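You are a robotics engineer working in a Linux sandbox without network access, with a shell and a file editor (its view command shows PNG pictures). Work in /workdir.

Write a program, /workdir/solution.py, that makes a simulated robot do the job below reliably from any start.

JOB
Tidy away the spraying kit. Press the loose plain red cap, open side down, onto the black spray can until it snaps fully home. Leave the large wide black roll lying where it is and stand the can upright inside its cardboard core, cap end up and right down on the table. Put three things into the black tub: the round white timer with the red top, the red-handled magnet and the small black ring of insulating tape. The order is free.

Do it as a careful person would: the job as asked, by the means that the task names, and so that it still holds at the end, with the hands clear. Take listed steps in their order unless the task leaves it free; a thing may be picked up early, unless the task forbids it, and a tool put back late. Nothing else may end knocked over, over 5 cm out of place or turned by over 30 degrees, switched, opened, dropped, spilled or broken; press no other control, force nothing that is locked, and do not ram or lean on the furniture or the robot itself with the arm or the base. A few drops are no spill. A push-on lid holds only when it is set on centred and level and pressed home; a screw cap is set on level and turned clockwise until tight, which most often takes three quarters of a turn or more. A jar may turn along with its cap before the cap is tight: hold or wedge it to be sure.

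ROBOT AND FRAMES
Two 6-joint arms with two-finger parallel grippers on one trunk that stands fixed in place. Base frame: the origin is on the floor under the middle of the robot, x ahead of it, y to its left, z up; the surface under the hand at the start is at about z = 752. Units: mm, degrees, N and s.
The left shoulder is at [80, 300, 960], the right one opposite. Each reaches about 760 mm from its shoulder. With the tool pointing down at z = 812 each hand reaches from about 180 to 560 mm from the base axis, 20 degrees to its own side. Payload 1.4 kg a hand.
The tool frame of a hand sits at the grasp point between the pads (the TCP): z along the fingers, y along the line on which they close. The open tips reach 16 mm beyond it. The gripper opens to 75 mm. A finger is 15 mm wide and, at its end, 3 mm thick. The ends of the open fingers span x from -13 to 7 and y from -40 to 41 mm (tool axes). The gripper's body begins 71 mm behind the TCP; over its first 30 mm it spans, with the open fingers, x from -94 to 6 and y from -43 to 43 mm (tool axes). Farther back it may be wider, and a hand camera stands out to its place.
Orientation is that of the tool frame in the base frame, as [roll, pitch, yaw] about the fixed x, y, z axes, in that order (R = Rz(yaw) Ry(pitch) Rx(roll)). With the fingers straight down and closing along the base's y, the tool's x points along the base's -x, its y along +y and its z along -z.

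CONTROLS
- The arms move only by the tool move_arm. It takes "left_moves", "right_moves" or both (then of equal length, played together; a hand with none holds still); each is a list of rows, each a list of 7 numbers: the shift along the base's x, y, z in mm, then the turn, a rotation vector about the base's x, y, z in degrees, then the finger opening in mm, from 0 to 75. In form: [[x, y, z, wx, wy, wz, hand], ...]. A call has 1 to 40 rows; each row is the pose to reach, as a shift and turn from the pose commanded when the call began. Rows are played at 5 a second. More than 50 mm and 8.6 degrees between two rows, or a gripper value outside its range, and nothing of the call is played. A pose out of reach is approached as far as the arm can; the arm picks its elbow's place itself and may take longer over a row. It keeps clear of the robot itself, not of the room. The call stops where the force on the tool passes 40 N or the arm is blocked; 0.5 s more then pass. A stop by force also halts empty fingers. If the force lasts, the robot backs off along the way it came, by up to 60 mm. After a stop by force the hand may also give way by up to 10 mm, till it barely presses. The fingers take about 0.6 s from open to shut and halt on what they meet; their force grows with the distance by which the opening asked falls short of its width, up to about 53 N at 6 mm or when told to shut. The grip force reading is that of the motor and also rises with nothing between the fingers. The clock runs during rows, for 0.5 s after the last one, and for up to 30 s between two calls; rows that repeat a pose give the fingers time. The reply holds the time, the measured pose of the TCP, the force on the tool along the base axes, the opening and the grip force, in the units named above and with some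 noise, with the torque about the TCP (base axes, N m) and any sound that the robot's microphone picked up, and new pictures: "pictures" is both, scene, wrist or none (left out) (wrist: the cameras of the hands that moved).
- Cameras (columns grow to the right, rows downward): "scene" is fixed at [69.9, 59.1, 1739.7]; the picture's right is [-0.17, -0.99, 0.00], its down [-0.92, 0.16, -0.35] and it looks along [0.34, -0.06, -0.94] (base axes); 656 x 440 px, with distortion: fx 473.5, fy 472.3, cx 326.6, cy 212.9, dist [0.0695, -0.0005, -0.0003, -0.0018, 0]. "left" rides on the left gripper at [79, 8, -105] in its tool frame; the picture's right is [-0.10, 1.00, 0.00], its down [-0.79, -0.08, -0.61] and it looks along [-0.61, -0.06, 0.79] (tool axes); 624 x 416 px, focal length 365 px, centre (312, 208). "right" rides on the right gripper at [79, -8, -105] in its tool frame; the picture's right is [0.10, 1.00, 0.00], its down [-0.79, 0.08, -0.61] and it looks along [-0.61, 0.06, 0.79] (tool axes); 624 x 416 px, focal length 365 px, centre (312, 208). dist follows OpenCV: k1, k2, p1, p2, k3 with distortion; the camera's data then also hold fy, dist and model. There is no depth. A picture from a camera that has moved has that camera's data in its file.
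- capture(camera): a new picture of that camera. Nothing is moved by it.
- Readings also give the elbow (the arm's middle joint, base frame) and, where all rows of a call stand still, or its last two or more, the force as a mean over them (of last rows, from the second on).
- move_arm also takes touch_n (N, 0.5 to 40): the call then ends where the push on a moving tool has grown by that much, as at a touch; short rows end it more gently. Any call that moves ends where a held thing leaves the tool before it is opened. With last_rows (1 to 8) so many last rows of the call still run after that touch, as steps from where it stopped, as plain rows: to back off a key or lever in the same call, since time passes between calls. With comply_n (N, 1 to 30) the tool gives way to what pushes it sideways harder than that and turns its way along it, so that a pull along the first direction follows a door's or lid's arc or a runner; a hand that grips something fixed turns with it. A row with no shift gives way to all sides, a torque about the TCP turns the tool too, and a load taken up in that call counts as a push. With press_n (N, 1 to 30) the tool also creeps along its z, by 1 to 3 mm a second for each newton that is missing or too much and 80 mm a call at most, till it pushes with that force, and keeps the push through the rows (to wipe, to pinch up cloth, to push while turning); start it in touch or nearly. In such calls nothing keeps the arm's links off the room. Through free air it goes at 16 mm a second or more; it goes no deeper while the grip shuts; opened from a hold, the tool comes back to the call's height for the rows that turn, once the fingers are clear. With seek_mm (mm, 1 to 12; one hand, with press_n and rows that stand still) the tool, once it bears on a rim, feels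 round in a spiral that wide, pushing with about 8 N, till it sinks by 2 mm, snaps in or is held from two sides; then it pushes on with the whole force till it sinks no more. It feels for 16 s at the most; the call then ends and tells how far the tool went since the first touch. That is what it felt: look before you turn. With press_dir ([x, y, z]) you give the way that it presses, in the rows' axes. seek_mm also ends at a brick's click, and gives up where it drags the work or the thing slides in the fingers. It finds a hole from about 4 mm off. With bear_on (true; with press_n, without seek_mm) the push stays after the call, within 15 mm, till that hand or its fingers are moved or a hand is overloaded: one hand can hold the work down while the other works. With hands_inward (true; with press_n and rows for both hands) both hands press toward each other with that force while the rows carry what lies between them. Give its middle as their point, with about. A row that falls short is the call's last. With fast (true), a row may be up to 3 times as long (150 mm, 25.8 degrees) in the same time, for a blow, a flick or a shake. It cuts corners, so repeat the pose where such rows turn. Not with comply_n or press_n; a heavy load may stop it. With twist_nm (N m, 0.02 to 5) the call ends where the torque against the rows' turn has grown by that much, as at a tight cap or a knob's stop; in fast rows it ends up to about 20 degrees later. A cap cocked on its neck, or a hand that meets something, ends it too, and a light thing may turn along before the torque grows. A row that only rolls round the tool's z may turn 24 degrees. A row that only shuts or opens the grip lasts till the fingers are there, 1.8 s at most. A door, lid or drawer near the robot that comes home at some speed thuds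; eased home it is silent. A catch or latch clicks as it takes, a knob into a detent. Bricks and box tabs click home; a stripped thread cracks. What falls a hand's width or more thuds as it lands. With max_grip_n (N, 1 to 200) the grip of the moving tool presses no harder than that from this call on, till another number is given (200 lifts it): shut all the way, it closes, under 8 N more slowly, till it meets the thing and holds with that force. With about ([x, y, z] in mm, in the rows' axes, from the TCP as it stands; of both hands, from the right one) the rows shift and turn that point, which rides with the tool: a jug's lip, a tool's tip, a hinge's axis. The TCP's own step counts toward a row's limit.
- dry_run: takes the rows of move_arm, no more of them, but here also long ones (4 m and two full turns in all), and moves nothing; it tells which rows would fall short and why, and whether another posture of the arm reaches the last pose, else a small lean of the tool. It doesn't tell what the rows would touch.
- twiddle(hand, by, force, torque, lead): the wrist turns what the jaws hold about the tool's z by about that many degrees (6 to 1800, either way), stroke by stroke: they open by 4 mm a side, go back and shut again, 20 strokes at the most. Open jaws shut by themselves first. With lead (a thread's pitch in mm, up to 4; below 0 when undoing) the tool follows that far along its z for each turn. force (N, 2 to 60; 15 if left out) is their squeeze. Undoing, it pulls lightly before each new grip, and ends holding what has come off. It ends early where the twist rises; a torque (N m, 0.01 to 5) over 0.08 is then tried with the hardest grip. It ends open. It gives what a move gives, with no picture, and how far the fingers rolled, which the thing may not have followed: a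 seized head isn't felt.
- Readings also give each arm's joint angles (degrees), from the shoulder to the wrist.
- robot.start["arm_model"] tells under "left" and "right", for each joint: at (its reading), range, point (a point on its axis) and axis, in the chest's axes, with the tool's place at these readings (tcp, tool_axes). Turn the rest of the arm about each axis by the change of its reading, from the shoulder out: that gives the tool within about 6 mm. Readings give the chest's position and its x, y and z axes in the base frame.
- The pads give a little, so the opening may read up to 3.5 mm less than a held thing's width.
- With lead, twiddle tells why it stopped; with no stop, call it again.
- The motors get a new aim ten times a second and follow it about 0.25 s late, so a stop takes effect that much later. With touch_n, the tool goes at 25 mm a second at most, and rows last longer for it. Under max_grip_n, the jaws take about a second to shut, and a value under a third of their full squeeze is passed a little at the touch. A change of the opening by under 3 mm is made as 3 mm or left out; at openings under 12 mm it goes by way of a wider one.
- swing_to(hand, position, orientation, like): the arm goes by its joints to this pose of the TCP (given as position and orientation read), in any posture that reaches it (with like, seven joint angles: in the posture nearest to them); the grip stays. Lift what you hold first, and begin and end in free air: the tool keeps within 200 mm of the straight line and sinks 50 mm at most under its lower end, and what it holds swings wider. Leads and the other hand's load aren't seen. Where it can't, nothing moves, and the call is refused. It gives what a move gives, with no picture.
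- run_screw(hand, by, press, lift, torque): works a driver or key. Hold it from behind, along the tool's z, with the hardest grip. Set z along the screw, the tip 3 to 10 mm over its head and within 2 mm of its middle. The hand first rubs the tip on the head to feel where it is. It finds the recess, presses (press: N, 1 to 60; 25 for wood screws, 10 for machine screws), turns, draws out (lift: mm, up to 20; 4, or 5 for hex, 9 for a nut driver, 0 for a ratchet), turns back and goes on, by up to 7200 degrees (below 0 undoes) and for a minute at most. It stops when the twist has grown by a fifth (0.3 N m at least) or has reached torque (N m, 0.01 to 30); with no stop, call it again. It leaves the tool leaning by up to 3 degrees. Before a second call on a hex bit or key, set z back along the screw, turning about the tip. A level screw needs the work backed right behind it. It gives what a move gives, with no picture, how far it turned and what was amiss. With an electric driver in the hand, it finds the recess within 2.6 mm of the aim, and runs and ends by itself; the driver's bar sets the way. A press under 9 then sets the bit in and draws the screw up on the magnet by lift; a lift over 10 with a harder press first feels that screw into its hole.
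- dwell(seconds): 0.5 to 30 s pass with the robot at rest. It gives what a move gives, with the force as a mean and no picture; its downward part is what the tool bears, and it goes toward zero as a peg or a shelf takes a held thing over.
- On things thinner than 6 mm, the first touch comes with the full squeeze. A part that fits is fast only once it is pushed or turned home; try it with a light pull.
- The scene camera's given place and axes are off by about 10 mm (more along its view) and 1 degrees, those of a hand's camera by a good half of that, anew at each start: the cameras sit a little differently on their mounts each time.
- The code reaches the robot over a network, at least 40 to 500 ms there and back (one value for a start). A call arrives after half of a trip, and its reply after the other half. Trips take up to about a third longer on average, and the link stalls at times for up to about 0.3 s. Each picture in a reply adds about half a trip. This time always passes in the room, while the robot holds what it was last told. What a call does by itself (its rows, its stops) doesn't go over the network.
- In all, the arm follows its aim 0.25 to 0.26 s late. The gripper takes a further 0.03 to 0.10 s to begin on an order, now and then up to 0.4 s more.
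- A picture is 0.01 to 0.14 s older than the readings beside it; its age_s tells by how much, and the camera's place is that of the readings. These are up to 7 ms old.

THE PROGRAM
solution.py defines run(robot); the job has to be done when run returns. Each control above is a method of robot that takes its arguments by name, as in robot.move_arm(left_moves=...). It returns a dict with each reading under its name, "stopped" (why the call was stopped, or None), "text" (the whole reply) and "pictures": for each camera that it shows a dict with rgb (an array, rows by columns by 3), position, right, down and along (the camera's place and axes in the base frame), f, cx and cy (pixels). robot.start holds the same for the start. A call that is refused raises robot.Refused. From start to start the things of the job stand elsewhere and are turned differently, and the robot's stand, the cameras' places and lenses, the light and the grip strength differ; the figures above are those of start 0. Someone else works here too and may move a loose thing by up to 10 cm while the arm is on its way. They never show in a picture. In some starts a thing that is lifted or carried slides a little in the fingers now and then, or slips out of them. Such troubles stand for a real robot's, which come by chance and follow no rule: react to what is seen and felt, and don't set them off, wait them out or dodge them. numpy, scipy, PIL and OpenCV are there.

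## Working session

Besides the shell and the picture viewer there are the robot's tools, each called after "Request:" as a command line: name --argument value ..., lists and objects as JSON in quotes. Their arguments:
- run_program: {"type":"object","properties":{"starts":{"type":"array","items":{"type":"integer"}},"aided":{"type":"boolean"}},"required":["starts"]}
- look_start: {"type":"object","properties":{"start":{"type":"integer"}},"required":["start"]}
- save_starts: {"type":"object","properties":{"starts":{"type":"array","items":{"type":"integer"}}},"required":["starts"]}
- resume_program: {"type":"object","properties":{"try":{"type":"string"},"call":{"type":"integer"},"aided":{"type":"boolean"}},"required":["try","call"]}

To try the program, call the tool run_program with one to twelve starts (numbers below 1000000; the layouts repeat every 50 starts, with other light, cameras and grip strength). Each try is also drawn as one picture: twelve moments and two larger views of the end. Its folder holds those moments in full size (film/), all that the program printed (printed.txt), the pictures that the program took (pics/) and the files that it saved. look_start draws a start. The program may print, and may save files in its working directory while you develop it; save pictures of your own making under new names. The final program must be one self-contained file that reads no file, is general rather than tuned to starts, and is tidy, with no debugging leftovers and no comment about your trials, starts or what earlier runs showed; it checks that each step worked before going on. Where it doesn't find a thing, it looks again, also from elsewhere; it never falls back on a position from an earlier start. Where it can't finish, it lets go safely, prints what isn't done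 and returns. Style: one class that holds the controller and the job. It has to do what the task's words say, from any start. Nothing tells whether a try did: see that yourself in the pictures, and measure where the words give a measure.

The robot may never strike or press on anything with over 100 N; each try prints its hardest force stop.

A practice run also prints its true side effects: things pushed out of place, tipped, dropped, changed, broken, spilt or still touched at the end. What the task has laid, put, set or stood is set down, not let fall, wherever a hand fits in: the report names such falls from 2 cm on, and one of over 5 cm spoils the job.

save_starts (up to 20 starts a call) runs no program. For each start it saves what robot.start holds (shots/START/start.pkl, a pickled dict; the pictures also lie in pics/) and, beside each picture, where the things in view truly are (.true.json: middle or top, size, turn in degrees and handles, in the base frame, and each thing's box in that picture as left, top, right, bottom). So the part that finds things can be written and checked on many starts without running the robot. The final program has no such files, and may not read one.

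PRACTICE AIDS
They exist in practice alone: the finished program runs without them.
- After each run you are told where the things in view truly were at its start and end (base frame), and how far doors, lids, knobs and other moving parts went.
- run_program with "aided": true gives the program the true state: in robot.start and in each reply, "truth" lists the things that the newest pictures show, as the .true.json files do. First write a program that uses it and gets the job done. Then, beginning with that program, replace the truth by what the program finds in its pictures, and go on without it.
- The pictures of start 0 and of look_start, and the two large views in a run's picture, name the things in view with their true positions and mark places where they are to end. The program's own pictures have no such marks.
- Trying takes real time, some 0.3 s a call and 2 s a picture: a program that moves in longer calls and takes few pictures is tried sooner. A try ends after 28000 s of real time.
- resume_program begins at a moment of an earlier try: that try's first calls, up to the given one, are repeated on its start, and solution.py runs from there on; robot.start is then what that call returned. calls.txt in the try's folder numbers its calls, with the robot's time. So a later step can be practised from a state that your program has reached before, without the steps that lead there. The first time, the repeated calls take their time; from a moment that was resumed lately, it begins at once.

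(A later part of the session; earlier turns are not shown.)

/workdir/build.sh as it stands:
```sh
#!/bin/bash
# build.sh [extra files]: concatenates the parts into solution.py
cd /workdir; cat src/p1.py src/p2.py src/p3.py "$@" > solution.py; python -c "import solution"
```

```bash
cd /workdir && cat src/p2.py
```

```text
# --------------------------------------------------------------------------------------- grasps

LOOSE = ("tape", "timer", "magnet")
WIDTHS = {"cap": 64, "can": 64.4, "timer": 62, "magnet": 24, "tape": 12, "tub": 4}
SQUEEZE = {"cap": 20, "can": 30, "timer": 20, "magnet": 25, "tape": 15, "tub": 50}
SURE = {"tub": 0.5, "roll": 0.45, "cap": 0.55, "timer": 0.55, "tape": 0.55, "can": 0.42, "magnet": 0.45}
AMPLE = 15
CLUTTER_TOP = TABLE + 55
MAP_CORNER, MAP_CELL, MAP_CELLS = np.array([-100.0, -900.0]), 5.0, (220, 360)


def grasps(name):
    """Ways to hold an upright thing: the tool's pose in its axes, the openings for taking and leaving it."""
    found = []
    for tilt in range(0, 70, 5):
        tip_depth = 16 * math.cos(math.radians(tilt)) + 6 * math.sin(math.radians(tilt))
        places = {"cap": [(3, 0, 31)], "can": [(3, 0, CAP_SEAT + 3), (3, 0, CAP_SEAT + 9)],
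                  "timer": [(3, 0, 40), (3, 0, 50)], "magnet": [(2, 0, 52), (2, 0, 62)],
                  "tape": [(tilt / 8, side, 5 + tip_depth) for side in (-24.6, 24.6)]}[name]
        take, leave = {"magnet": (48, 36), "tape": (38, 23), "timer": (75, 72)}.get(name, (75, 75))
        cost = 0.3 * abs(tilt - 15) if name == "cap" else 0.06 * abs(tilt - 20)
        found += [Record(tool=leaning(place, 0, tilt), take=take, leave=leave,
                         cost=cost + 0.2 * (place[2] - places[0][2])) for place in places]
    return sorted(found, key=lambda grasp: grasp.cost)


def blend(first, last, share):
    """The pose that lies this share of the way from first to last."""
    result = first @ pose(turn=share * parts(inverse(first) @ last)[3:])
    result[:3, 3] = first[:3, 3] + share * (last[:3, 3] - first[:3, 3])
    return result


def step_count(first, last, shift, turn):
    return math.ceil(max(apart(first, last) / shift, np.linalg.norm(parts(inverse(first) @ last)[3:]) / turn, 1))


class Job:
    """The controller, what it knows of the table, and the steps of the job."""

    def __init__(self, robot):
        self.robot = robot
        self.readings = dict(robot.start)
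        self.openings = {hand: 75.0 for hand in SIDE}
        self.leads = {hand: np.zeros(6) for hand in SIDE}
        self.mounts = {hand: camera_mount(hand) for hand in SIDE}
        self.finger_shots = {hand: [robot.start["pictures"][hand]] for hand in SIDE}
        self.mean, self.spread, self.values = np.zeros((3, 0))
        self.covariance = np.zeros((0, 0))
        self.errors = {hand: self.add_unknowns(ARM_MEAN, ARM_SPREAD) for hand in SIDE}
        self.errors["scene"] = self.add_unknowns(np.zeros(6), (8, 8, 15, 1, 1, 1))
        self.sightings, self.calibrated = [], set()
        self.things, self.load = {}, None
        self.newest, self.relays, self.capped = {}, dict.fromkeys(WIDTHS, 0), False
        self.open_table = self.spare_spots = None

    # ------------------------------------------------------------------------------ estimating

    def add_unknowns(self, mean, spread):
        """Adds numbers to those that are estimated, and tells where they are kept."""
        first = len(self.mean)
        self.mean, self.values = np.append(self.mean, mean), np.append(self.values, mean)
        self.spread = np.append(self.spread, spread)
        known, self.covariance = self.covariance, np.diag(self.spread ** 2)
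        self.covariance[:first, :first] = known
        return slice(first, len(self.mean))

    def note(self, name, placed, loose=5.0, sunk=0.5, shape=None):
        """Takes a thing to be at a new place, give or take loose mm along the table and sunk mm in height."""
        up = np.abs(placed[2, :3])
        spread = np.concatenate([loose + (sunk - loose) * up, 0.4 * sunk + loose * up * (name == "tub")])
        shape = shape or (self.things[name].shape if name in self.things else SHAPES[name])
        self.things[name] = Record(shape=shape, base=placed, at=self.add_unknowns(np.zeros(6), spread), sunk=sunk)

    def place_of(self, name):
        if self.load and self.load.name == name:
            return self.tool(self.load.hand) @ self.load.grip
        thing = self.things[name]
        return thing.base @ nudge(self.values[thing.at])

    def camera(self, view, errors=None):
        errors = self.values[self.errors[view.source]] if errors is None else errors
        if view.source == "scene":
            return view.given @ nudge(errors)
        return true_tool(view.source, view.joints, errors) @ self.mounts[view.source]

    def expect(self, view, thing):
        """A thing's pose before a camera, the unknowns that it depends on, and how it moves with them."""
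        placed = inverse(self.camera(view)) @ thing.base @ nudge(self.values[thing.at])
        unknowns = np.r_[self.errors[view.source], thing.at]
        return placed, unknowns, np.hstack([-adjoint(inverse(placed)) @ view.motion, np.eye(6)])

    def estimate(self):
        """Brings all unknowns into line with all sightings; one that disagrees counts for less."""
        for _ in range(2):
            information = np.diag(self.spread ** -2.0)
            pull = (self.mean - self.values) / self.spread ** 2
            for view, thing, fit in self.sightings:
                placed, unknowns, motion = self.expect(view, thing)
                misfit = fit.rows @ parts(inverse(fit.placed) @ placed) + fit.misfit
                rows = fit.rows @ motion
                fit.weight = 1 / (1 + misfit @ misfit / 16) if hasattr(fit, "weight") else 1
                information[np.ix_(unknowns, unknowns)] += fit.weight * rows.T @ rows
                pull[unknowns] -= fit.weight * rows.T @ misfit
            self.covariance = np.linalg.inv(information)
            self.values = self.values + self.covariance @ pull

    # --------------------------------------------------------------------------------- looking

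    def fit_mount(self, hand):
        """Finds how a hand's camera sits from the open fingers, dark in all of its pictures."""
        shots = self.finger_shots[hand]
        picture = make_picture({**shots[0], "rgb": np.max([shot["rgb"] for shot in shots], axis=0)})
        edges = finger_edges(hand)

        def edges_at(placed):
            return some_edges(edges, in_view(picture, project(picture, carry(placed, edges.points))))

        covariance = np.diag([5, 5, 5, 0.5, 0.5, 0.5]) ** 2
        fits = [fit_outline(picture, edges_at, inverse(camera_mount(hand) @ pose((0, 0, depth))), covariance)
                for depth in range(-12, 13, 4)]
        self.mounts[hand] = inverse(max(filter(None, fits), key=lambda fit: fit.score).placed)

    def mask_hand(self, picture, hand):
        to_camera = inverse(self.mounts[hand])
        for piece in hand_pieces(hand, self.readings[f"{hand}_opening"]):
            picture.free &= ~cover(picture, carry(to_camera, piece), 5)

    def mask_arms(self, picture, camera):
        cube = np.array(box((-42, 42), (-42, 42), (-42, 42)))
        for hand in SIDE:
            joints = self.joints(hand)
            frames = [inverse(camera) @ frame for frame in joint_frames(hand, joints)]
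            for one, other in zip(frames[:4], frames[1:5]):
                picture.free &= ~cover(picture, np.vstack([carry(one, cube), carry(other, cube)]), 3)
            tool = inverse(camera) @ self.tool(hand)
            for piece in (np.vstack(hand_pieces(hand, self.openings[hand]) + [box((-140, 0), (-35, 35), (-135, -205))]),
                          np.array(box((-20, 100), (-18, 18), (-105, -140)))):
                picture.free &= ~cover(picture, carry(tool, piece), 4)

    def take_view(self, source, shrink=1):
        """A new picture, without the robot's own parts, and the view that it was taken from."""
        shot = self.robot.capture(camera=source)["pictures"][source]
        picture = make_picture(shot, shrink)
        view = Record(source=source, given=picture.placed, joints=None if source == "scene" else self.joints(source))
        if source == "scene":
            self.mask_arms(picture, self.camera(view))
        else:
            if len(self.finger_shots[source]) < 4 and self.openings[source] == 75:
                self.finger_shots[source].append(shot)
                self.fit_mount(source)
            self.mask_hand(picture, source)
        errors, back = self.values[self.errors[source]], inverse(self.camera(view))
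        view.motion = np.column_stack([parts(back @ self.camera(view, errors + step)) * 50
                                       for step in np.eye(len(errors)) / 50])
        return picture, view

    def edge_finder(self, picture, camera, name, shape, places=None):
        """A function that gives the edges of a thing that are in view, for any pose before the camera."""
        places = places or {other: self.place_of(other) for other in self.things}
        others = [(self.things[other].shape, inverse(place) @ camera) for other, place in places.items()
                  if other != name]

        def edges_at(placed):
            edges = shape_edges(shape, inverse(placed)[:3, 3])
            points = carry(placed, edges.points)
            shown = (points[:, 2] > 30) & in_view(picture, project(picture, points))
            for other, to_other in others:
                if shown.any():
                    shown[shown] = ~hides(other, carry(to_other, points[shown]), to_other[:3, 3])
            edges_at.share = shown.mean()
            return some_edges(edges, shown)

        return edges_at

    def track(self, picture, view, name):
        """Looks for a thing where it should be: True if it is there, False if not, None if out of view."""
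        thing = self.things[name]
        expected, unknowns, motion = self.expect(view, thing)
        covariance = motion @ self.covariance[np.ix_(unknowns, unknowns)] @ motion.T
        slack = np.diag(np.concatenate([3 - 2 * np.abs(thing.base[2, :3]), (0.5, 0.5, 2 if name == "tub" else 0.5)]))
        edges_at = self.edge_finder(picture, self.camera(view), name, thing.shape)
        edges_at(expected)
        share = edges_at.share
        vague = np.trace(covariance[:3, :3]) > 15 ** 2
        fit = share > (0.5 if vague else 0.2) and fit_outline(picture, edges_at, expected, covariance + slack ** 2)
        self.trace("track", view.source, name, share, fit, picture, edges_at, expected)
        if not fit or fit.score < 0.35 or vague and fit.strict < 0.4:
            return False if share > 0.5 else None
        misfit = fit.rows @ parts(inverse(fit.placed) @ expected) + fit.misfit
        if misfit @ np.linalg.solve(fit.rows @ covariance @ fit.rows.T + np.eye(6), misfit) > 30:
            if share < 0.4:
                return None
            self.note(name, self.place_of(name), loose=8, sunk=thing.sunk)
        self.sightings.append((view, self.things[name], fit))
        self.estimate()
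        return True

    def look(self, source):
        """Takes a picture and tells, for each thing, whether it shows where it should."""
        picture, view = self.take_view(source)
        held = self.load and self.load.name
        order = [name for name in ("roll", "cap", "timer", "tape", "tub", "magnet", "can") if name in self.things]
        seen = {held: self.check_load(picture)} if held and source == self.load.hand else {}
        for _ in range(2):
            seen.update({name: self.track(picture, view, name) for name in order if name != held and not seen.get(name)})
            if source in self.calibrated:
                break
        self.newest[source] = picture, view
        return seen

    def check_load(self, picture):
        """Measures how the held thing sits in the fingers."""
        load, shape = self.load, self.things[self.load.name].shape
        mount = self.mounts[load.hand]
        to_grip = adjoint(inverse(load.grip))
        covariance = to_grip @ np.diag([4, 1, 4, 1, 4, 2]) ** 2 @ to_grip.T
        edges_at = self.edge_finder(picture, self.tool(load.hand) @ mount, load.name, shape)
        fit = fit_outline(picture, edges_at, inverse(mount) @ load.grip, covariance)
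        self.trace("load", load.hand, load.name, edges_at.share, fit, picture, edges_at, inverse(mount) @ load.grip)
        if not fit or fit.score < 0.35:
            return False
        load.grip = mount @ fit.placed
        return True

    def search(self, picture, view, name, shape, rests):
        """The best places on the table for a thing of this shape in the scene picture, best first."""
        camera, step = self.camera(view), 9 if name == "tub" else 5
        places = np.array(box(np.arange(40, 900, step), np.arange(-850, 850, step), [TABLE]))
        places = places[np.min([np.linalg.norm(places - arm_foot(hand), axis=1) for hand in SIDE], axis=0) < 900]
        pixels = project(picture, carry(inverse(camera), places + (0, 0, shape.height / 2)))
        places = places[((pixels > 0) & (pixels < picture.free.shape[::-1])).all(1)]
        for other in set(self.things) - {name} - ({"tub", "roll"} if name not in ("tub", "roll") else set()):
            places = places[np.linalg.norm(places - self.place_of(other)[:3, 3], axis=1) > 40]
        scores, choices = sweep(picture, camera, shape, rests, places)
        edges_at, found = self.edge_finder(picture, camera, name, shape), []
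        for _ in range(4):
            best = scores.argmax()
            rough = scores[best]
            scores[np.linalg.norm(places - places[best], axis=1) < 35] = 0
            placed = shifted(rests[choices[best]], places[best])
            up = np.abs(placed[2, :3])
            fit = fit_outline(picture, edges_at, inverse(camera) @ placed, np.diag([*(5 + 3 * up), *(1 + 5 * up)]) ** 2)
            if fit:
                found.append(Record(placed=placed, fit=fit, score=(rough + fit.strict * math.sqrt(edges_at.share)) / 2))
        self.trace("search", name, [(f.placed[:2, 3], round(f.score, 2)) for f in found])
        return sorted(found, key=lambda candidate: -candidate.score)

    def accept(self, view, name, shape, candidate):
        turn = parts(inverse(candidate.placed) @ self.camera(view) @ candidate.fit.placed)[3:]
        self.note(name, candidate.placed @ pose(turn=turn * np.abs(candidate.placed[2, :3])), loose=30, shape=shape)
        self.sightings.append((view, self.things[name], candidate.fit))
        self.estimate()

    def trace(self, *args):
        pass

    # ---------------------------------------------------------------------------------- moving

    def joints(self, hand):
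        roll, pitch, yaw = self.readings[f"{hand}_orientation"]
        return solve_joints(hand, yawed(self.readings[f"{hand}_position"], yaw)
                            @ pose(turn=(0, pitch, 0)) @ pose(turn=(roll, 0, 0)))

    def tool(self, hand):
        return true_tool(hand, self.joints(hand), self.values[self.errors[hand]])

    def posture(self, hand, tool):
        return read_joints(hand, tool, self.values[self.errors[hand]])

    def send(self, hand, rows, **options):
        rows = [[float(number) for number in (*row, self.openings[hand])] for row in rows]
        reply = self.robot.move_arm(**{f"{hand}_moves": rows}, **options)
        self.readings.update(reply)
        return reply

    def glide(self, hand, goal, pace=30, **options):
        """Moves the tool straight to a pose and tells why it stopped short, if it did.

        A joint sticks until its aim is some way ahead, so each one is led on the side that it moves to.
        """
        start = self.tool(hand)
        count = math.ceil(1.5 * step_count(start, goal, pace, pace / 6)) + 1
        shares = np.arange(1, count + 1) / count
        postures = [self.posture(hand, blend(start, goal, share)) for share in shares ** 2 * (3 - 2 * shares)]
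        for first in range(0, count, 40):
            joints, lead = self.joints(hand), self.leads[hand]
            origin, rows, passed = joint_frames(hand, joints + JOINT_STICK * lead)[-1], [], []
            for posture in postures[first:first + 40]:
                lead = np.clip(lead + (posture - joints) / 0.1, -1, 1)
                joints = np.clip(posture, JOINT_LOW + 1, JOINT_HIGH - 1)
                aim = joint_frames(hand, joints + JOINT_STICK * lead)[-1]
                rows.append([*(aim[:3, 3] - origin[:3, 3]), *parts(aim @ inverse(origin))[3:]])
                passed.append((joints, lead))
            reply = self.send(hand, rows, **options)
            joints = self.joints(hand)
            self.leads[hand] = min(passed, key=lambda row: np.abs(row[0] - joints).sum())[1] if reply["stopped"] else lead
            self.trace("glide", hand, goal, reply)
            if reply["stopped"]:
                return reply["stopped"]
        return None

    def move(self, hand, goal, within=None, pace=30):
        """Moves through free air, and corrects what is left over until the tool is within so many mm."""
        for _ in range(6):
            stopped = self.glide(hand, goal, pace)
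            self.check_grip()
            if stopped:
                raise RuntimeError(f"the {hand} hand was stopped: {stopped}")
            miss = parts(inverse(goal) @ self.tool(hand))
            if within is None or np.linalg.norm(miss * (1, 1, 1, 0.7, 0.7, 0.3)) < within:
                return

    def set_fingers(self, hand, opening, force=200):
        self.openings[hand] = opening
        self.send(hand, np.zeros((5 if force == 200 else 8, 6)), max_grip_n=force)

    def check_grip(self):
        load = self.load
        if load and self.readings[f"{load.hand}_opening"] < load.width - max(2, 0.25 * load.width):
            self.load = None
            del self.things[load.name]
            raise RuntimeError(f"the {load.name} has slipped from the fingers")

    # -------------------------------------------------------------------------------- planning

    def solids(self, without=()):
        """Shapes and inverse poses of the things that are to be kept clear of."""
        held = self.load and self.load.name
        return [(thing.shape, inverse(self.place_of(name))) for name, thing in self.things.items()
                if name != held and name not in without]

    def clutter_gap(self, points):
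        cells = np.clip(((points[:, :2] - MAP_CORNER) / MAP_CELL).round().astype(int), 0, np.array(MAP_CELLS) - 1)
        return np.hypot(self.open_table[cells[:, 0], cells[:, 1]], np.maximum(points[:, 2] - CLUTTER_TOP, 0))

    def room(self, tool, balls, solids, wary=False):
        """The least gap between balls that ride on the tool and the table, the things and the robot's trunk."""
        points, radii = carry(tool, balls[:, :3]), balls[:, 3]
        gaps = points[:, 2] - TABLE - radii
        gaps = gaps if wary else np.where(radii > 0, gaps, 3 * gaps)
        trunk = np.maximum(np.column_stack([points[:, 0] - 115, np.abs(points[:, 1]) - 420, points[:, 2] - 985]), 0)
        least = min(gaps.min(), (np.linalg.norm(trunk, axis=1) - radii).min() + 10 * wary)
        if self.open_table is not None:
            least = min(least, max((self.clutter_gap(points) - radii).min(), 0 if wary else 5))
        for shape, to_shape in solids:
            if np.linalg.norm(carry(to_shape, tool[:3, 3])[:2]) < shape.reach + 260:
                least = min(least, (distance(shape, shape.shadow, carry(to_shape, points)) - radii).min())
        return least

    def balls(self, hand):
        """The balls of a hand as it is now, with what it holds."""
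        balls = hand_balls(hand, self.readings[f"{hand}_opening"], self.mounts[hand])
        if self.load and self.load.hand == hand:
            skin = carry(self.load.grip, self.things[self.load.name].shape.skin)
            balls = np.vstack([balls, np.column_stack([skin, np.zeros(len(skin))])])
        return balls

    def route(self, hand, goal):
        """Poses that lead to a goal: straight up, across as low as there is room for, and straight down."""
        start, balls, solids = self.tool(hand), self.balls(hand), self.solids()
        lifts = (0, 15, 30, 50, 75, 100, 130, 165, 200, 240)
        middle = blend(start, goal, 0.5)
        turn = yawed((0, 0, 0), bearing(hand, middle[:3, 3]))
        bends = [shifted(middle, carry(turn, np.array(offset)))
                 for offset in box((-140, -70, 0, 70, 140), (-100, 0, 100), (0, 50, 100, 160, 220))]
        poses = [raised(end, lift) for end in (start, goal) for lift in lifts] + bends
        ups, downs = range(len(lifts)), range(len(lifts), 2 * len(lifts))
        ways = list(itertools.product(ups, downs)) + list(itertools.product(ups, range(2 * len(lifts), len(poses)), downs))
        spots = [frame[:3, 3].tolist() for frame in poses]
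        ways.sort(key=lambda way: lifts[way[0]] + lifts[way[-1] - len(lifts)] + 30 * len(way)
                  + sum(math.dist(spots[a], spots[b]) for a, b in zip(way, way[1:])))
        known = {}

        def pose_room(frame):
            return self.room(frame, balls, solids, wary=True) if joint_room(self.posture(hand, frame)) > 1 else -1

        def leg_room(a, b):
            if (a, b) not in known:
                count = step_count(poses[a], poses[b], 15, 5) if a != b else 0
                shares = sorted(np.linspace(0, 1, count + 1), key=lambda share: abs(share - 0.5))
                least = math.inf
                for share in shares:
                    least = min(least, pose_room(blend(poses[a], poses[b], share)))
                    if least < 6:
                        break
                known[a, b] = least
            return known[a, b]

        for margin in (22, 12, 6) if hand in self.calibrated else (45, 25):
            for way in ways:
                if (all(leg_room(a, a) >= margin for a in way)
                        and all(leg_room(a, b) >= margin for a, b in zip(way, way[1:]))):
                    return [poses[a] for a in way if a not in (0, len(lifts))] + [goal]
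        return None

    def travel(self, hand, goal, within=None):
        poses = self.route(hand, goal)
        if not poses:
            raise RuntimeError(f"the {hand} hand finds no free way")
        for frame in poses[:-1]:
            self.move(hand, frame)
        self.move(hand, goal, within)

    def park(self, hand, swing=0):
        """Draws an arm back and up, out of the scene camera's way."""
        foot = yawed(arm_foot(hand), -SIDE[hand] * swing)
        goal = foot @ leaning((175, 0, 100), 0, 12)
        if apart(self.tool(hand), goal) > 40:
            self.travel(hand, goal)
```

```bash
cd /workdir && cat src/p3.py && cat src/dbg.py
```

```text
    def reach(self, hand, grasp, position, opening, lift, solids, memo):
        """The best heading for a grasp of a thing at this position, with a score; None if there is none."""
        key = (hand, grasp.tool.tobytes(), position.tobytes(), opening)
        if key not in memo:
            if (hand, opening) not in memo:
                memo[hand, opening] = hand_balls(hand, opening, self.mounts[hand])
            best = None
            for swing in sorted(range(-96, 97, 12), key=abs):
                if best and best.score >= AMPLE - 0.05 * abs(swing) - best.strain:
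                    break
                heading = bearing(hand, position) + swing
                tool = yawed(position, heading) @ grasp.tool
                ease = joint_room(self.posture(hand, tool))
                ease = ease > 5 and min(ease, joint_room(self.posture(hand, raised(tool, lift))))
                gap = ease > 5 and self.room(tool, memo[hand, opening], solids)
                if gap >= 3:
                    strain = 0.2 * max(0, 25 - ease)
                    score = min(gap, AMPLE) - 0.05 * abs(swing) - strain
                    if not best or score > best.score:
                        best = Record(heading=heading, score=score, gap=gap, strain=strain * (swing == 0))
            memo[key] = best
        return memo[key]

    def plan_move(self, name, source, spots, solids, memo):
        """The best hand, grasp and headings for carrying a thing from source to one of the spots."""
        best = None
        for grasp, hand in itertools.product(grasps(name), SIDE):
            if best and best.score >= AMPLE - grasp.cost - spots[0].cost:
                break
            take = self.reach(hand, grasp, source, grasp.take, 40, solids, memo)
            for spot in spots if take else ():
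                if best and best.score >= take.score - grasp.cost - spot.cost:
                    break
                leave = self.reach(hand, grasp, spot.position, grasp.leave, spot.lift, solids, memo)
                score = leave and min(take.score, leave.score) - grasp.cost - spot.cost
                if leave and (not best or score > best.score):
                    best = Record(name=name, hand=hand, grasp=grasp, source=source, take=take, spot=spot,
                                  leave=leave, score=score)
        return best

    def spot_on(self, host, offset, lift, cost=0.0):
        """A place to put a thing, tied to the thing that is to carry it."""
        offset = np.array(offset, float)
        return Record(host=host, offset=offset, lift=lift, cost=cost,
                      position=carry(self.place_of(host), offset) if host else offset)

    def goal_spots(self, name):
        """Where a thing is to end, best first."""
        if name == "cap":
            return [self.spot_on("can", (0, 0, CAP_SEAT), 50)]
        if name == "can":
            return [self.spot_on("roll", (0, 0, 0), 62)]
        to_tub = inverse(self.place_of("tub"))
        inside = {other: carry(to_tub, self.place_of(other)[:3, 3]) for other in LOOSE
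                  if other != name and self.in_tub(other)}
        radius, spots = SHAPES[name].radius, []
        if name != "tape" and "tape" in inside:
            top = inside["tape"] + (0, 0, SHAPES["tape"].height)
            offsets = [(top + (x, y, 0), math.hypot(x, y) / 3 + 6 * (name == "magnet"))
                       for x, y, _ in box((-6, 0, 6), (-6, 0, 6), (0,))]
        else:
            offsets = []
        # The floor holds two of the things with ease, so the timer goes onto the flat ring.
        for x, y, z in box(range(-48, 49, 8), range(-16, 17, 8), (TUB_FLOOR,)):
            if inside or abs(x) >= (40 if name == "magnet" else 24):
                offsets.append((np.array([x, y, z]), 6 * (name == "timer")))
        for offset, cost in offsets:
            gaps = [73 - abs(offset[0]) - radius, 46 - abs(offset[1]) - radius]
            gaps += [math.dist(offset[:2], place[:2]) - radius - SHAPES[other].radius for other, place in inside.items()
                     if place[2] + SHAPES[other].height > offset[2] + 5]
            if min(gaps) > 1:
                spots.append(self.spot_on("tub", offset, 98 - offset[2], cost + max(0, 11 - min(gaps))))
        return sorted(spots, key=lambda spot: spot.cost)

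    def table_spots(self, name, solids):
        """Free places on the cloth for putting a thing down meanwhile, the roomiest first."""
        places = self.spare_spots
        gaps = self.clutter_gap(places)
        for shape, to_shape in solids:
            gaps = np.minimum(gaps, distance(shape, shape.shadow, carry(to_shape, places)))
        gaps, spots = gaps - SHAPES[name].radius, []
        for i in np.argsort(-gaps):
            if gaps[i] > 12 and all(math.dist(places[i], spot.position) > 45 for spot in spots):
                spots.append(self.spot_on(None, places[i], 30, 0.1 * max(0, 45 - gaps[i])))
        return spots

    def plan(self, name):
        """The next move for a thing: to its goal, or to a place on the table from where that goes better."""
        solids, memo, goals = self.solids([name]), {}, self.goal_spots(name)
        if not goals:
            return None
        source = self.place_of(name)[:3, 3]
        best = self.plan_move(name, source, goals, solids, memo)
        if self.relays[name] < 3 and not (best and best.score > AMPLE - 6):
            for spot in self.table_spots(name, solids):
                first = self.plan_move(name, source, [spot], solids, memo)
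                second = first and self.plan_move(name, spot.position, goals, solids, memo)
                if second:
                    detour = math.dist(source, spot.position) + math.dist(spot.position, second.spot.position)
                    first.score = min(first.score + 2, second.score) - 2 - 0.003 * detour - 3 * self.relays[name]
                    best = first if not best or first.score > best.score else best
        return best

    def viewpoint(self, hand, name, near):
        """A pose close to near from which the hand's camera sees most of a thing."""
        picture = self.newest[hand][0]
        picture = Record(**{**vars(picture), "free": np.ones_like(picture.free)})
        self.mask_hand(picture, hand)
        balls, solids, best = self.balls(hand), self.solids(), (0, None)
        places = {other: self.place_of(other) for other in self.things}
        turn = yawed((0, 0, 0), yaw_of(near))
        offsets = box((0, -40, -80, -130, -190), (0, -60, 60) if self.load else (0,), (0, 30, 60, 110))
        for offset in sorted(offsets, key=np.linalg.norm):
            tool, cost = shifted(near, carry(turn, np.array(offset))), np.linalg.norm(offset) / 700
            if best[0] < 1 - cost and joint_room(self.posture(hand, tool)) > 4 and self.room(tool, balls, solids, True) > 22:
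                if self.load:
                    places[self.load.name] = tool @ self.load.grip
                camera = tool @ self.mounts[hand]
                edges_at = self.edge_finder(picture, camera, name, self.things[name].shape, places)
                edges_at(inverse(camera) @ places[name])
                best = max(best, (edges_at.share - cost, tool), key=lambda entry: entry[0])
        return best[1]

    # ------------------------------------------------------------------------------- surveying

    def missing(self):
        return [name for name in ("tub", "roll", "cap", "timer", "tape", "can", "magnet")
                if name not in self.things and not (name == "cap" and self.capped)]

    def find_missing(self, picture, view, least):
        """Searches a picture for the things whose place isn't known."""
        for name in self.missing():
            shape = SHAPES["capped can" if name == "can" and self.capped else name]
            rests = [yawed((0, 0, 0), yaw) for yaw in range(0, 180, 12)] if name == "tub" else [pose()]
            found = self.search(picture, view, name, shape, rests)
            if name == "cap" and "timer" not in self.things:
                found = self.sort_red_discs(picture, view, found)
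            if found and found[0].score > least * SURE[name]:
                self.accept(view, name, shape, found[0])

    def sort_red_discs(self, picture, view, found):
        """Of the cap and the timer's top, the cap is the wider one and is red down to the table."""
        discs = [disc for disc in self.search(picture, view, "timer", SHAPES["timer"], [pose()]) if disc.score > 0.5]
        pairs = [(cap, disc) for cap in found for disc in discs if apart(cap.placed, disc.placed) < 30]
        if len(discs) < 2:
            return []
        pairs.sort(key=lambda pair: pair[1].score - pair[0].score - 2 * pair[1].fit.swell)
        return [cap for cap, _ in pairs]

    def map_clutter(self, picture, view):
        """Marks what else is on the table, and the bare cloth between the things of the job."""
        to_camera = inverse(self.camera(view))
        known = ~picture.free
        for name, thing in self.things.items():
            known |= cover(picture, carry(to_camera @ self.place_of(name), thing.shape.skin), picture.focal[0] / 70)
        grey = cv2.GaussianBlur(picture.rgb.mean(2), (0, 0), 1)
        slope = np.hypot(cv2.Sobel(grey, -1, 1, 0), cv2.Sobel(grey, -1, 0, 1)) / 8
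        rough = ((slope > 0.045 * (grey + 0.3)) | (grey < 0.3)) & ~known
        cells = np.array(box(*map(range, MAP_CELLS), (0,))) * MAP_CELL + (*MAP_CORNER, TABLE)
        pixels = project(picture, carry(to_camera, cells)).reshape(*MAP_CELLS, 2)
        clutter = look_up(rough.astype(np.float32), pixels) > 0.4
        self.open_table = cv2.distanceTransform((~clutter).astype(np.uint8), cv2.DIST_L2, 5) * MAP_CELL
        hull = cv2.convexHull(np.array([self.place_of(name)[:2, 3] for name in self.things], np.float32))
        cells = cells.reshape(*MAP_CELLS, 3)[::3, ::3][in_view(picture, pixels)[::3, ::3]]
        self.spare_spots = cells[[cv2.pointPolygonTest(hull, tuple(cell[:2]), True) > -25 for cell in cells]]
        self.trace("map", clutter)

    def survey(self):
        """Draws the arms back and brings the places of all things up to date."""
        for swings, least in (((0, 0), 1), ((40, 0), 1), ((0, 40), 1), ((0, -45), 1), ((0, 0), 0.75)):
            for hand, swing in zip(SIDE, swings):
                self.park(hand, swing)
            for name, seen in self.look("scene").items():
                if seen is False and not self.in_tub(name):
                    del self.things[name]
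            self.find_missing(*self.newest["scene"], least)
            if not self.missing():
                break
        if self.open_table is None and len(self.things) > 2:
            self.map_clutter(*self.newest["scene"])
        for hand in SIDE:
            self.park(hand)

    def calibrate(self, hand, targets):
        """Looks at the things from a few high poses, which tells how the arm's readings are off."""
        centre = np.mean(targets, axis=0)
        for target, swing, tilt, span in ((centre, 0, 0, 330), (targets[0], 25, 15, 340), (targets[-1], -25, 5, 300)):
            aims = [leaning(target, bearing(hand, target) + swing, lean) for lean in range(tilt, 40, 5)]
            tools = [shifted(aim, carry(yawed((0, 0, 0), yaw_of(aim)), np.array([-back, 0, TABLE + 270 - target[2]])))
                     for back in range(span - 230, 450, 40) for aim in aims]
            tool = next((tool for tool in tools if joint_room(self.posture(hand, tool)) > 8 and tool[0, 3] > 180), None)
            if tool is not None:
                self.travel(hand, tool)
                self.look(hand)
        if sum(view.source == hand for view, _, _ in self.sightings) < 3:
            raise RuntimeError(f"the {hand} camera shows too little")
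        self.calibrated.add(hand)

    # -------------------------------------------------------------------------------- handling

    def confirm(self, hand, name, needed=False):
        """Looks at a thing from where the hand is, and makes sure that it is still there."""
        self.note(name, self.place_of(name), loose=3, sunk=self.things[name].sunk)
        seen = self.look(hand)
        if seen[name] is False or needed and not seen[name]:
            raise RuntimeError(f"the {name} is no longer where it was")

    def inspect(self, hand, name, near):
        tool = self.viewpoint(hand, name, near)
        if tool is None:
            raise RuntimeError(f"the {hand} hand has no view of the {name}")
        self.travel(hand, tool)
        self.confirm(hand, name, needed=True)

    def lower(self, hand, goal, touch=12):
        """Goes down to a pose, stopping at what it meets, and tells how far above it the tool ends."""
        for _ in range(4):
            before = self.tool(hand)[2, 3]
            stopped = self.glide(hand, goal, pace=10, touch_n=touch)
            self.check_grip()
            if not stopped or before - self.tool(hand)[2, 3] < 2:
                break
        return self.tool(hand)[2, 3] - goal[2, 3]

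    def take(self, plan):
        """Grips a thing and lifts it."""
        hand, name = plan.hand, plan.name

        def goal():
            return yawed(self.place_of(name)[:3, 3], plan.take.heading) @ plan.grasp.tool

        lift = self.things[name].shape.height - plan.grasp.tool[2, 3] + 40
        self.inspect(hand, name, raised(goal(), lift))
        self.set_fingers(hand, plan.grasp.take)
        self.travel(hand, raised(goal(), lift), within=2)
        self.confirm(hand, name)
        self.move(hand, raised(goal(), lift), within=2)
        if self.lower(hand, goal()) > 8:
            raise RuntimeError(f"the {hand} hand met something on its way down to the {name}")
        self.confirm(hand, name)
        self.move(hand, goal(), within=1.5, pace=10)
        self.set_fingers(hand, 0, SQUEEZE[name])
        width = self.readings[f"{hand}_opening"]
        if not WIDTHS[name] - 7 < width < WIDTHS[name] + 5:
            raise RuntimeError(f"the fingers closed to {width:.0f} mm on the {name}")
        grip = inverse(self.tool(hand)) @ yawed(self.place_of(name)[:3, 3], plan.take.heading)
        grip[1, 3] = inverse(plan.grasp.tool)[1, 3]
        self.load = Record(hand=hand, name=name, grip=grip, width=width, source=self.place_of(name))
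        self.move(hand, raised(self.tool(hand), 25), pace=12)

    def deliver(self, plan):
        """Carries the held thing to its spot and leaves it there."""
        hand, name, spot = plan.hand, plan.name, plan.spot

        def goal():
            position = carry(self.place_of(spot.host), spot.offset) if spot.host else spot.position
            return yawed(position, plan.leave.heading) @ inverse(self.load.grip)

        if spot.host:
            self.inspect(hand, spot.host, raised(goal(), spot.lift))
        self.travel(hand, raised(goal(), spot.lift), within=2)
        if spot.host:
            self.confirm(hand, spot.host)
        else:
            self.look(hand)
        self.move(hand, raised(goal(), spot.lift), within=1.5, pace=10)
        if spot.host == "can":
            self.press_cap(hand, goal())
        elif self.lower(hand, raised(goal(), -1.5)) > 9:
            raise RuntimeError(f"the {name} met something on its way down")
        self.let_go(plan.grasp.leave, goal() @ self.load.grip, spot.lift)
        self.look(hand)

    def let_go(self, opening, meant, lift):
        """Opens the fingers and lifts them clear."""
        hand, name = self.load.hand, self.load.name
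        position = np.append(self.place_of(name)[:2, 3], meant[2, 3])
        self.load = None
        self.note(name, yawed(position, yaw_of(meant)), loose=3, sunk=0.5 if position[2] < TABLE + 1 else 3)
        self.set_fingers(hand, opening)
        clear = position[2] + self.things[name].shape.height + 30 - self.tool(hand)[2, 3]
        self.move(hand, raised(self.tool(hand), max(clear, lift)), pace=12)
        self.set_fingers(hand, 75)

    def press_cap(self, hand, goal):
        self.lower(hand, raised(goal, 12))
        self.move(hand, raised(goal, 12), within=1, pace=10)
        self.lower(hand, goal, touch=8)
        for force in (10, 20, 28):
            reply = self.send(hand, np.zeros((10, 6)), press_n=force, press_dir=[0, 0, -1])
            self.trace("glide", hand, goal, reply)
        self.capped = True

    # ------------------------------------------------------------------------------------- job

    def in_tub(self, name):
        if name not in LOOSE or name not in self.things or "tub" not in self.things:
            return False
        x, y, z = carry(inverse(self.place_of("tub")), self.place_of(name)[:3, 3])
        return abs(x) < 75 and abs(y) < 48 and z < 50

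    def is_done(self, name):
        if name == "cap":
            return self.capped
        if name == "can":
            return self.capped and {"can", "roll"} <= set(self.things) and apart(*map(self.place_of, ("can", "roll"))) < 12
        return self.in_tub(name)

    def carry_out(self, plan):
        self.trace("plan", plan)
        self.relays[plan.name] += plan.spot.host is None
        self.take(plan)
        self.deliver(plan)
        if plan.spot.host == "can":
            del self.things["cap"]
            self.note("can", self.place_of("can"), loose=3, shape=SHAPES["capped can"])

    def next_step(self):
        """Does one move of the job. False if there is none that can be done."""
        for name in ("cap", *LOOSE, "can"):
            needs = {"cap": "can", "can": "roll"}.get(name, "tub")
            if self.is_done(name) or not {name, needs} <= set(self.things) or name == "can" and not self.capped:
                continue
            plan = self.plan(name)
            if plan and plan.hand not in self.calibrated:
                self.calibrate(plan.hand, [plan.source, plan.spot.position])
                hand, plan = plan.hand, self.plan(name)
                if not plan or plan.hand != hand:
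                    return True
            if plan:
                self.carry_out(plan)
                return True
        return False

    def run(self):
        for _ in range(20):
            self.survey()
            if not self.next_step():
                break
        print("not done:", [name for name in ("cap", "can", *LOOSE) if not self.is_done(name)])


def run(robot):
    Job(robot).run()


import os, pickle, time
np.set_printoptions(suppress=True, linewidth=200, precision=1)
TRUE = {'lid': 'cap', 'kitchen timer': 'timer', 'insulating tape': 'tape', 'duct tape': 'roll', 'pick-up magnet': 'magnet', 'spray can': 'can', 'plastic tub': 'tub'}


def overlay(picture, edges_at, placed, colour):
    if not hasattr(picture, 'drawn'):
        picture.drawn = np.ascontiguousarray(np.clip(215 * picture.rgb[..., ::-1] ** 0.8, 0, 255).astype(np.uint8))
        picture.drawn[~picture.free, 0] |= 64
    share = edges_at.share
    for u, v in np.round(project(picture, carry(placed, edges_at(placed).points))).astype(int):
        picture.drawn[v, u] = colour
    edges_at.share = share


class Debug(Job):
    def __init__(self, robot):
        self.log = open('log.txt', 'w'); self.count = 0; self.t0 = time.time(); self.line = []; self.last = None
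        super().__init__(robot)

    def say(self, *a):
        print('%5.1f' % self.readings['clock'], *a, file=self.log, flush=True)

    def trace(self, kind, *a):
        if kind in ('track', 'load'):
            source, name, share, fit, picture, edges_at, expected = a
            if share > 0.05:
                overlay(picture, edges_at, expected, (255, 0, 255))
                if fit: overlay(picture, edges_at, fit.placed, (0, 255, 0))
                self.line.append('%s %.1f/%.2f' % (name, share, fit.score if fit else 0) + (' d%s' % parts(inverse(self.load.grip) @ self.mounts[source] @ fit.placed) if kind == 'load' and fit else ''))
        elif kind == 'glide':
            hand, goal, reply = a; t = self.tool(hand)
            extra = [l for l in reply['text'].split('\n') if not l.startswith(('left', 'right', 'chest', 'move_arm clock')) or 'short' in l]
            self.say('  g', hand[0], goal[:3, 3].round(), 'miss', np.r_[t[:3, 3] - goal[:3, 3], parts(inverse(goal) @ t)[3:]], 'F', reply[hand + '_wrist_force'], 'o', reply[hand + '_opening'], reply['stopped'] or '', *extra)
        elif kind == 'plan':
            p = a[0]; self.say('PLAN', p.name, p.hand, 'tilt %.0f' % np.degrees(np.arccos(-p.grasp.tool[2, 2])), 'at', p.grasp.tool[:3, 3], 'from', p.source.round(), 'hd %.0f gap %.0f' % (p.take.heading, p.take.gap), '->', p.spot.host, p.spot.offset.round(), 'hd %.0f gap %.0f' % (p.leave.heading, p.leave.gap), 'score %.1f' % p.score)
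        elif kind == 'map':
            im = np.dstack([a[0] * 255, np.minimum(self.open_table * 3, 255), a[0] * 0]).astype(np.uint8)
            for c in self.spare_spots: im[tuple(((c[:2] - MAP_CORNER) / MAP_CELL).astype(int))] = (0, 0, 255)
            cv2.imwrite('map.png', im[::-1, ::-1])
        else:
            self.say(kind, *a)

    def look(self, source):
        self.line = []; before = dict(self.things); old = {n: self.place_of(n) for n in self.things}
        seen = super().look(source); self.count += 1; picture = self.newest[source][0]
        if hasattr(picture, 'drawn'): cv2.imwrite('v%02d_%s.jpg' % (self.count, source), picture.drawn, [cv2.IMWRITE_JPEG_QUALITY, 92])
        self.say('LOOK', self.count, source, '; '.join(self.line), 'MISSED' * (False in seen.values()), *[n for n, v in seen.items() if v is False], *['MOVED %s %s' % (n, (self.place_of(n) - old[n])[:3, 3]) for n in before if apart(old[n], self.place_of(n)) > 2 or self.things[n] is not before[n]])
        return seen

    def set_fingers(self, hand, opening, *a):
        super().set_fingers(hand, opening, *a)
        self.say('  fingers', hand[0], opening, '->', self.readings[hand + '_opening'], 'grip', self.readings[hand + '_grasp_force'])

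    def survey(self):
        super().survey()
        self.say('SURVEY', {n: self.place_of(n)[:3, 3].round().astype(int).tolist() for n in self.things}, 'real %.0f s' % (time.time() - self.t0))


def run(robot):
    Debug(robot).run()
```

```bash
cd /workdir && sed -n 255,275p src/p1.py && ./build.sh src/dbg.py && ls runs && echo built
```

```text
def shape_edges(shape, eye):
    """The outline and the ring edges that a shape shows to an eye."""
    spans = np.diff(shape.corners, axis=0)
    lengths = np.linalg.norm(spans, axis=1)
    slopes = spans / lengths[:, None]
    eye_out = ((eye[:2] - shape.centres) * shape.normals).sum(1)
    facing = [rise * (eye_out - r) - run * (eye[2] - z) for (r, z), (run, rise) in zip(shape.corners, slopes)]
    nowhere = np.zeros(len(eye_out), bool)
    fronts = [nowhere] + [f > 0 for f in facing] + [nowhere]
    normals = np.column_stack([shape.normals, 0 * eye_out])
    tangents, up = np.cross((0, 0, 1), normals), np.array([0, 0, 1])
    groups = []
    for i, (r, z) in enumerate(shape.corners):
        if r == 0:
            continue
        thinned = np.arange(len(normals)) % (1 if shape.core.any() else max(1, int(0.7 * shape.radius / r))) == 0
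        before, after, onward = fronts[i], fronts[i + 1], slopes[i % len(slopes)]
        for chosen, kind, (run, rise) in ((before & ~after, shape.outlines[i - 1], -slopes[i - 1]),
                                          (after & ~before, shape.outlines[i], onward),
003_start0
004_start16
004_start3
004_start8
005_start1
built
```

View /workdir/start0/pics/000_scene.png

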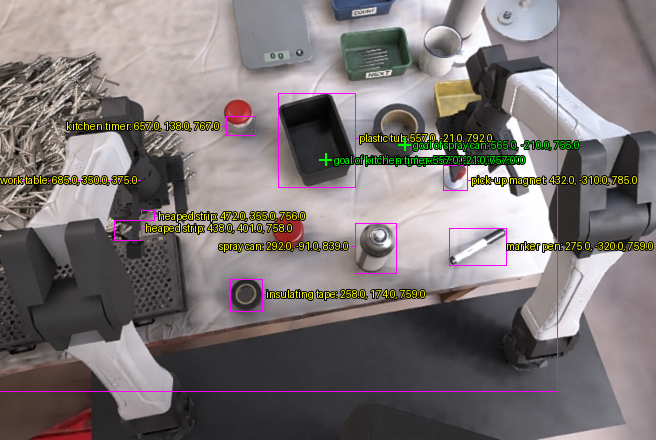

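Request:
run_program --starts '[0]'

```text
start 0: the program crashed; ended at 110 s after 58 calls; force stops 0; side effects: none; picture: runs/006_start0/film.png
truly, at the start (base frame, mm): spray can middle [292.0, -91.0, 839.0], turned 32.0 degrees; work table middle [685.0, 350.0, 375.0], turned -90.0 degrees; insulating tape middle [258.0, 174.0, 759.0], turned -113.0 degrees; plastic tub middle [557.0, -21.0, 792.0], turned 8.0 degrees; pick-up magnet middle [432.0, -310.0, 785.0], turned 126.0 degrees; kitchen timer middle [657.0, 138.0, 767.0], turned 176.0 degrees; heaped strip middle [472.0, 355.0, 756.0], turned -54.0 degrees; heaped strip middle [478.0, 359.0, 758.0], turned -36.0 degrees; heaped strip middle [478.0, 376.0, 760.0], turned -15.0 degrees; heaped strip middle [465.0, 381.0, 756.0], turned -30.0 degrees; heaped strip middle [438.0, 401.0, 758.0], turned -58.0 degrees; heaped strip middle [482.0, 365.0, 756.0], turned 56.0 degrees; heaped strip middle [473.0, 370.0, 751.0], turned -52.0 degrees; heaped strip middle [475.0, 378.0, 752.0], turned -43.0 degrees; marker pen middle [275.0, -320.0, 759.0], turned -70.0 degrees; heaped strip middle [476.0, 390.0, 754.0], turned -37.0 degrees
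truly, at the end (base frame, mm): spray can middle [292.0, -91.0, 839.0], turned 32.0 degrees; work table middle [685.0, 350.0, 375.0], turned -90.0 degrees; insulating tape middle [258.0, 174.0, 759.0], turned -113.0 degrees; plastic tub middle [557.0, -21.0, 792.0], turned 8.0 degrees; pick-up magnet middle [432.0, -310.0, 785.0], turned 126.0 degrees; kitchen timer middle [657.0, 138.0, 767.0], turned 176.0 degrees; lid middle [292.0, -91.0, 923.0], turned -99.0 degrees; marker pen middle [275.0, -320.0, 759.0], turned -70.0 degrees; coating rack middle [315.0, 612.0, 1156.0], turned 2.0 degrees; heaped strip middle [438.0, 401.0, 758.0], turned -58.0 degrees; heaped strip middle [433.0, 449.0, 771.0], turned -74.0 degrees; heaped strip middle [441.0, 444.0, 773.0], turned -74.0 degrees; heaped strip middle [443.0, 441.0, 771.0], turned -73.0 degrees; heaped strip middle [439.0, 447.0, 768.0], turned -77.0 degrees; heaped strip middle [454.0, 425.0, 766.0], turned -13.0 degrees; heaped strip middle [472.0, 355.0, 756.0], turned -54.0 degrees
truly, parts that move: dial turns from 0 (shut) to 355 (open) degrees: 0 at the start, 0 to 0 on the way, 0 at the end
Traceback (most recent call last):
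  File "solution.py", line 1374, in run
    Debug(robot).run()
    ~~~~~~~~~~~~~~~~^^
  File "solution.py", line 1305, in run
    if not self.next_step():
           ~~~~~~~~~~~~~~^^
  File "solution.py", line 1298, in next_step
    self.carry_out(plan)
    ~~~~~~~~~~~~~~^^^^^^
  File "solution.py", line 1279, in carry_out
    self.take(plan)
    ~~~~~~~~~^^^^^^
  File "solution.py", line 1200, in take
    self.inspect(hand, name, raised(goal(), lift))
    ~~~~~~~~~~~~^^^^^^^^^^^^^^^^^^^^^^^^^^^^^^^^^^
  File "solution.py", line 1178, in inspect
    raise RuntimeError(f"the {hand} hand has no view of the {name}")
RuntimeError: the right hand has no view of the tape
```

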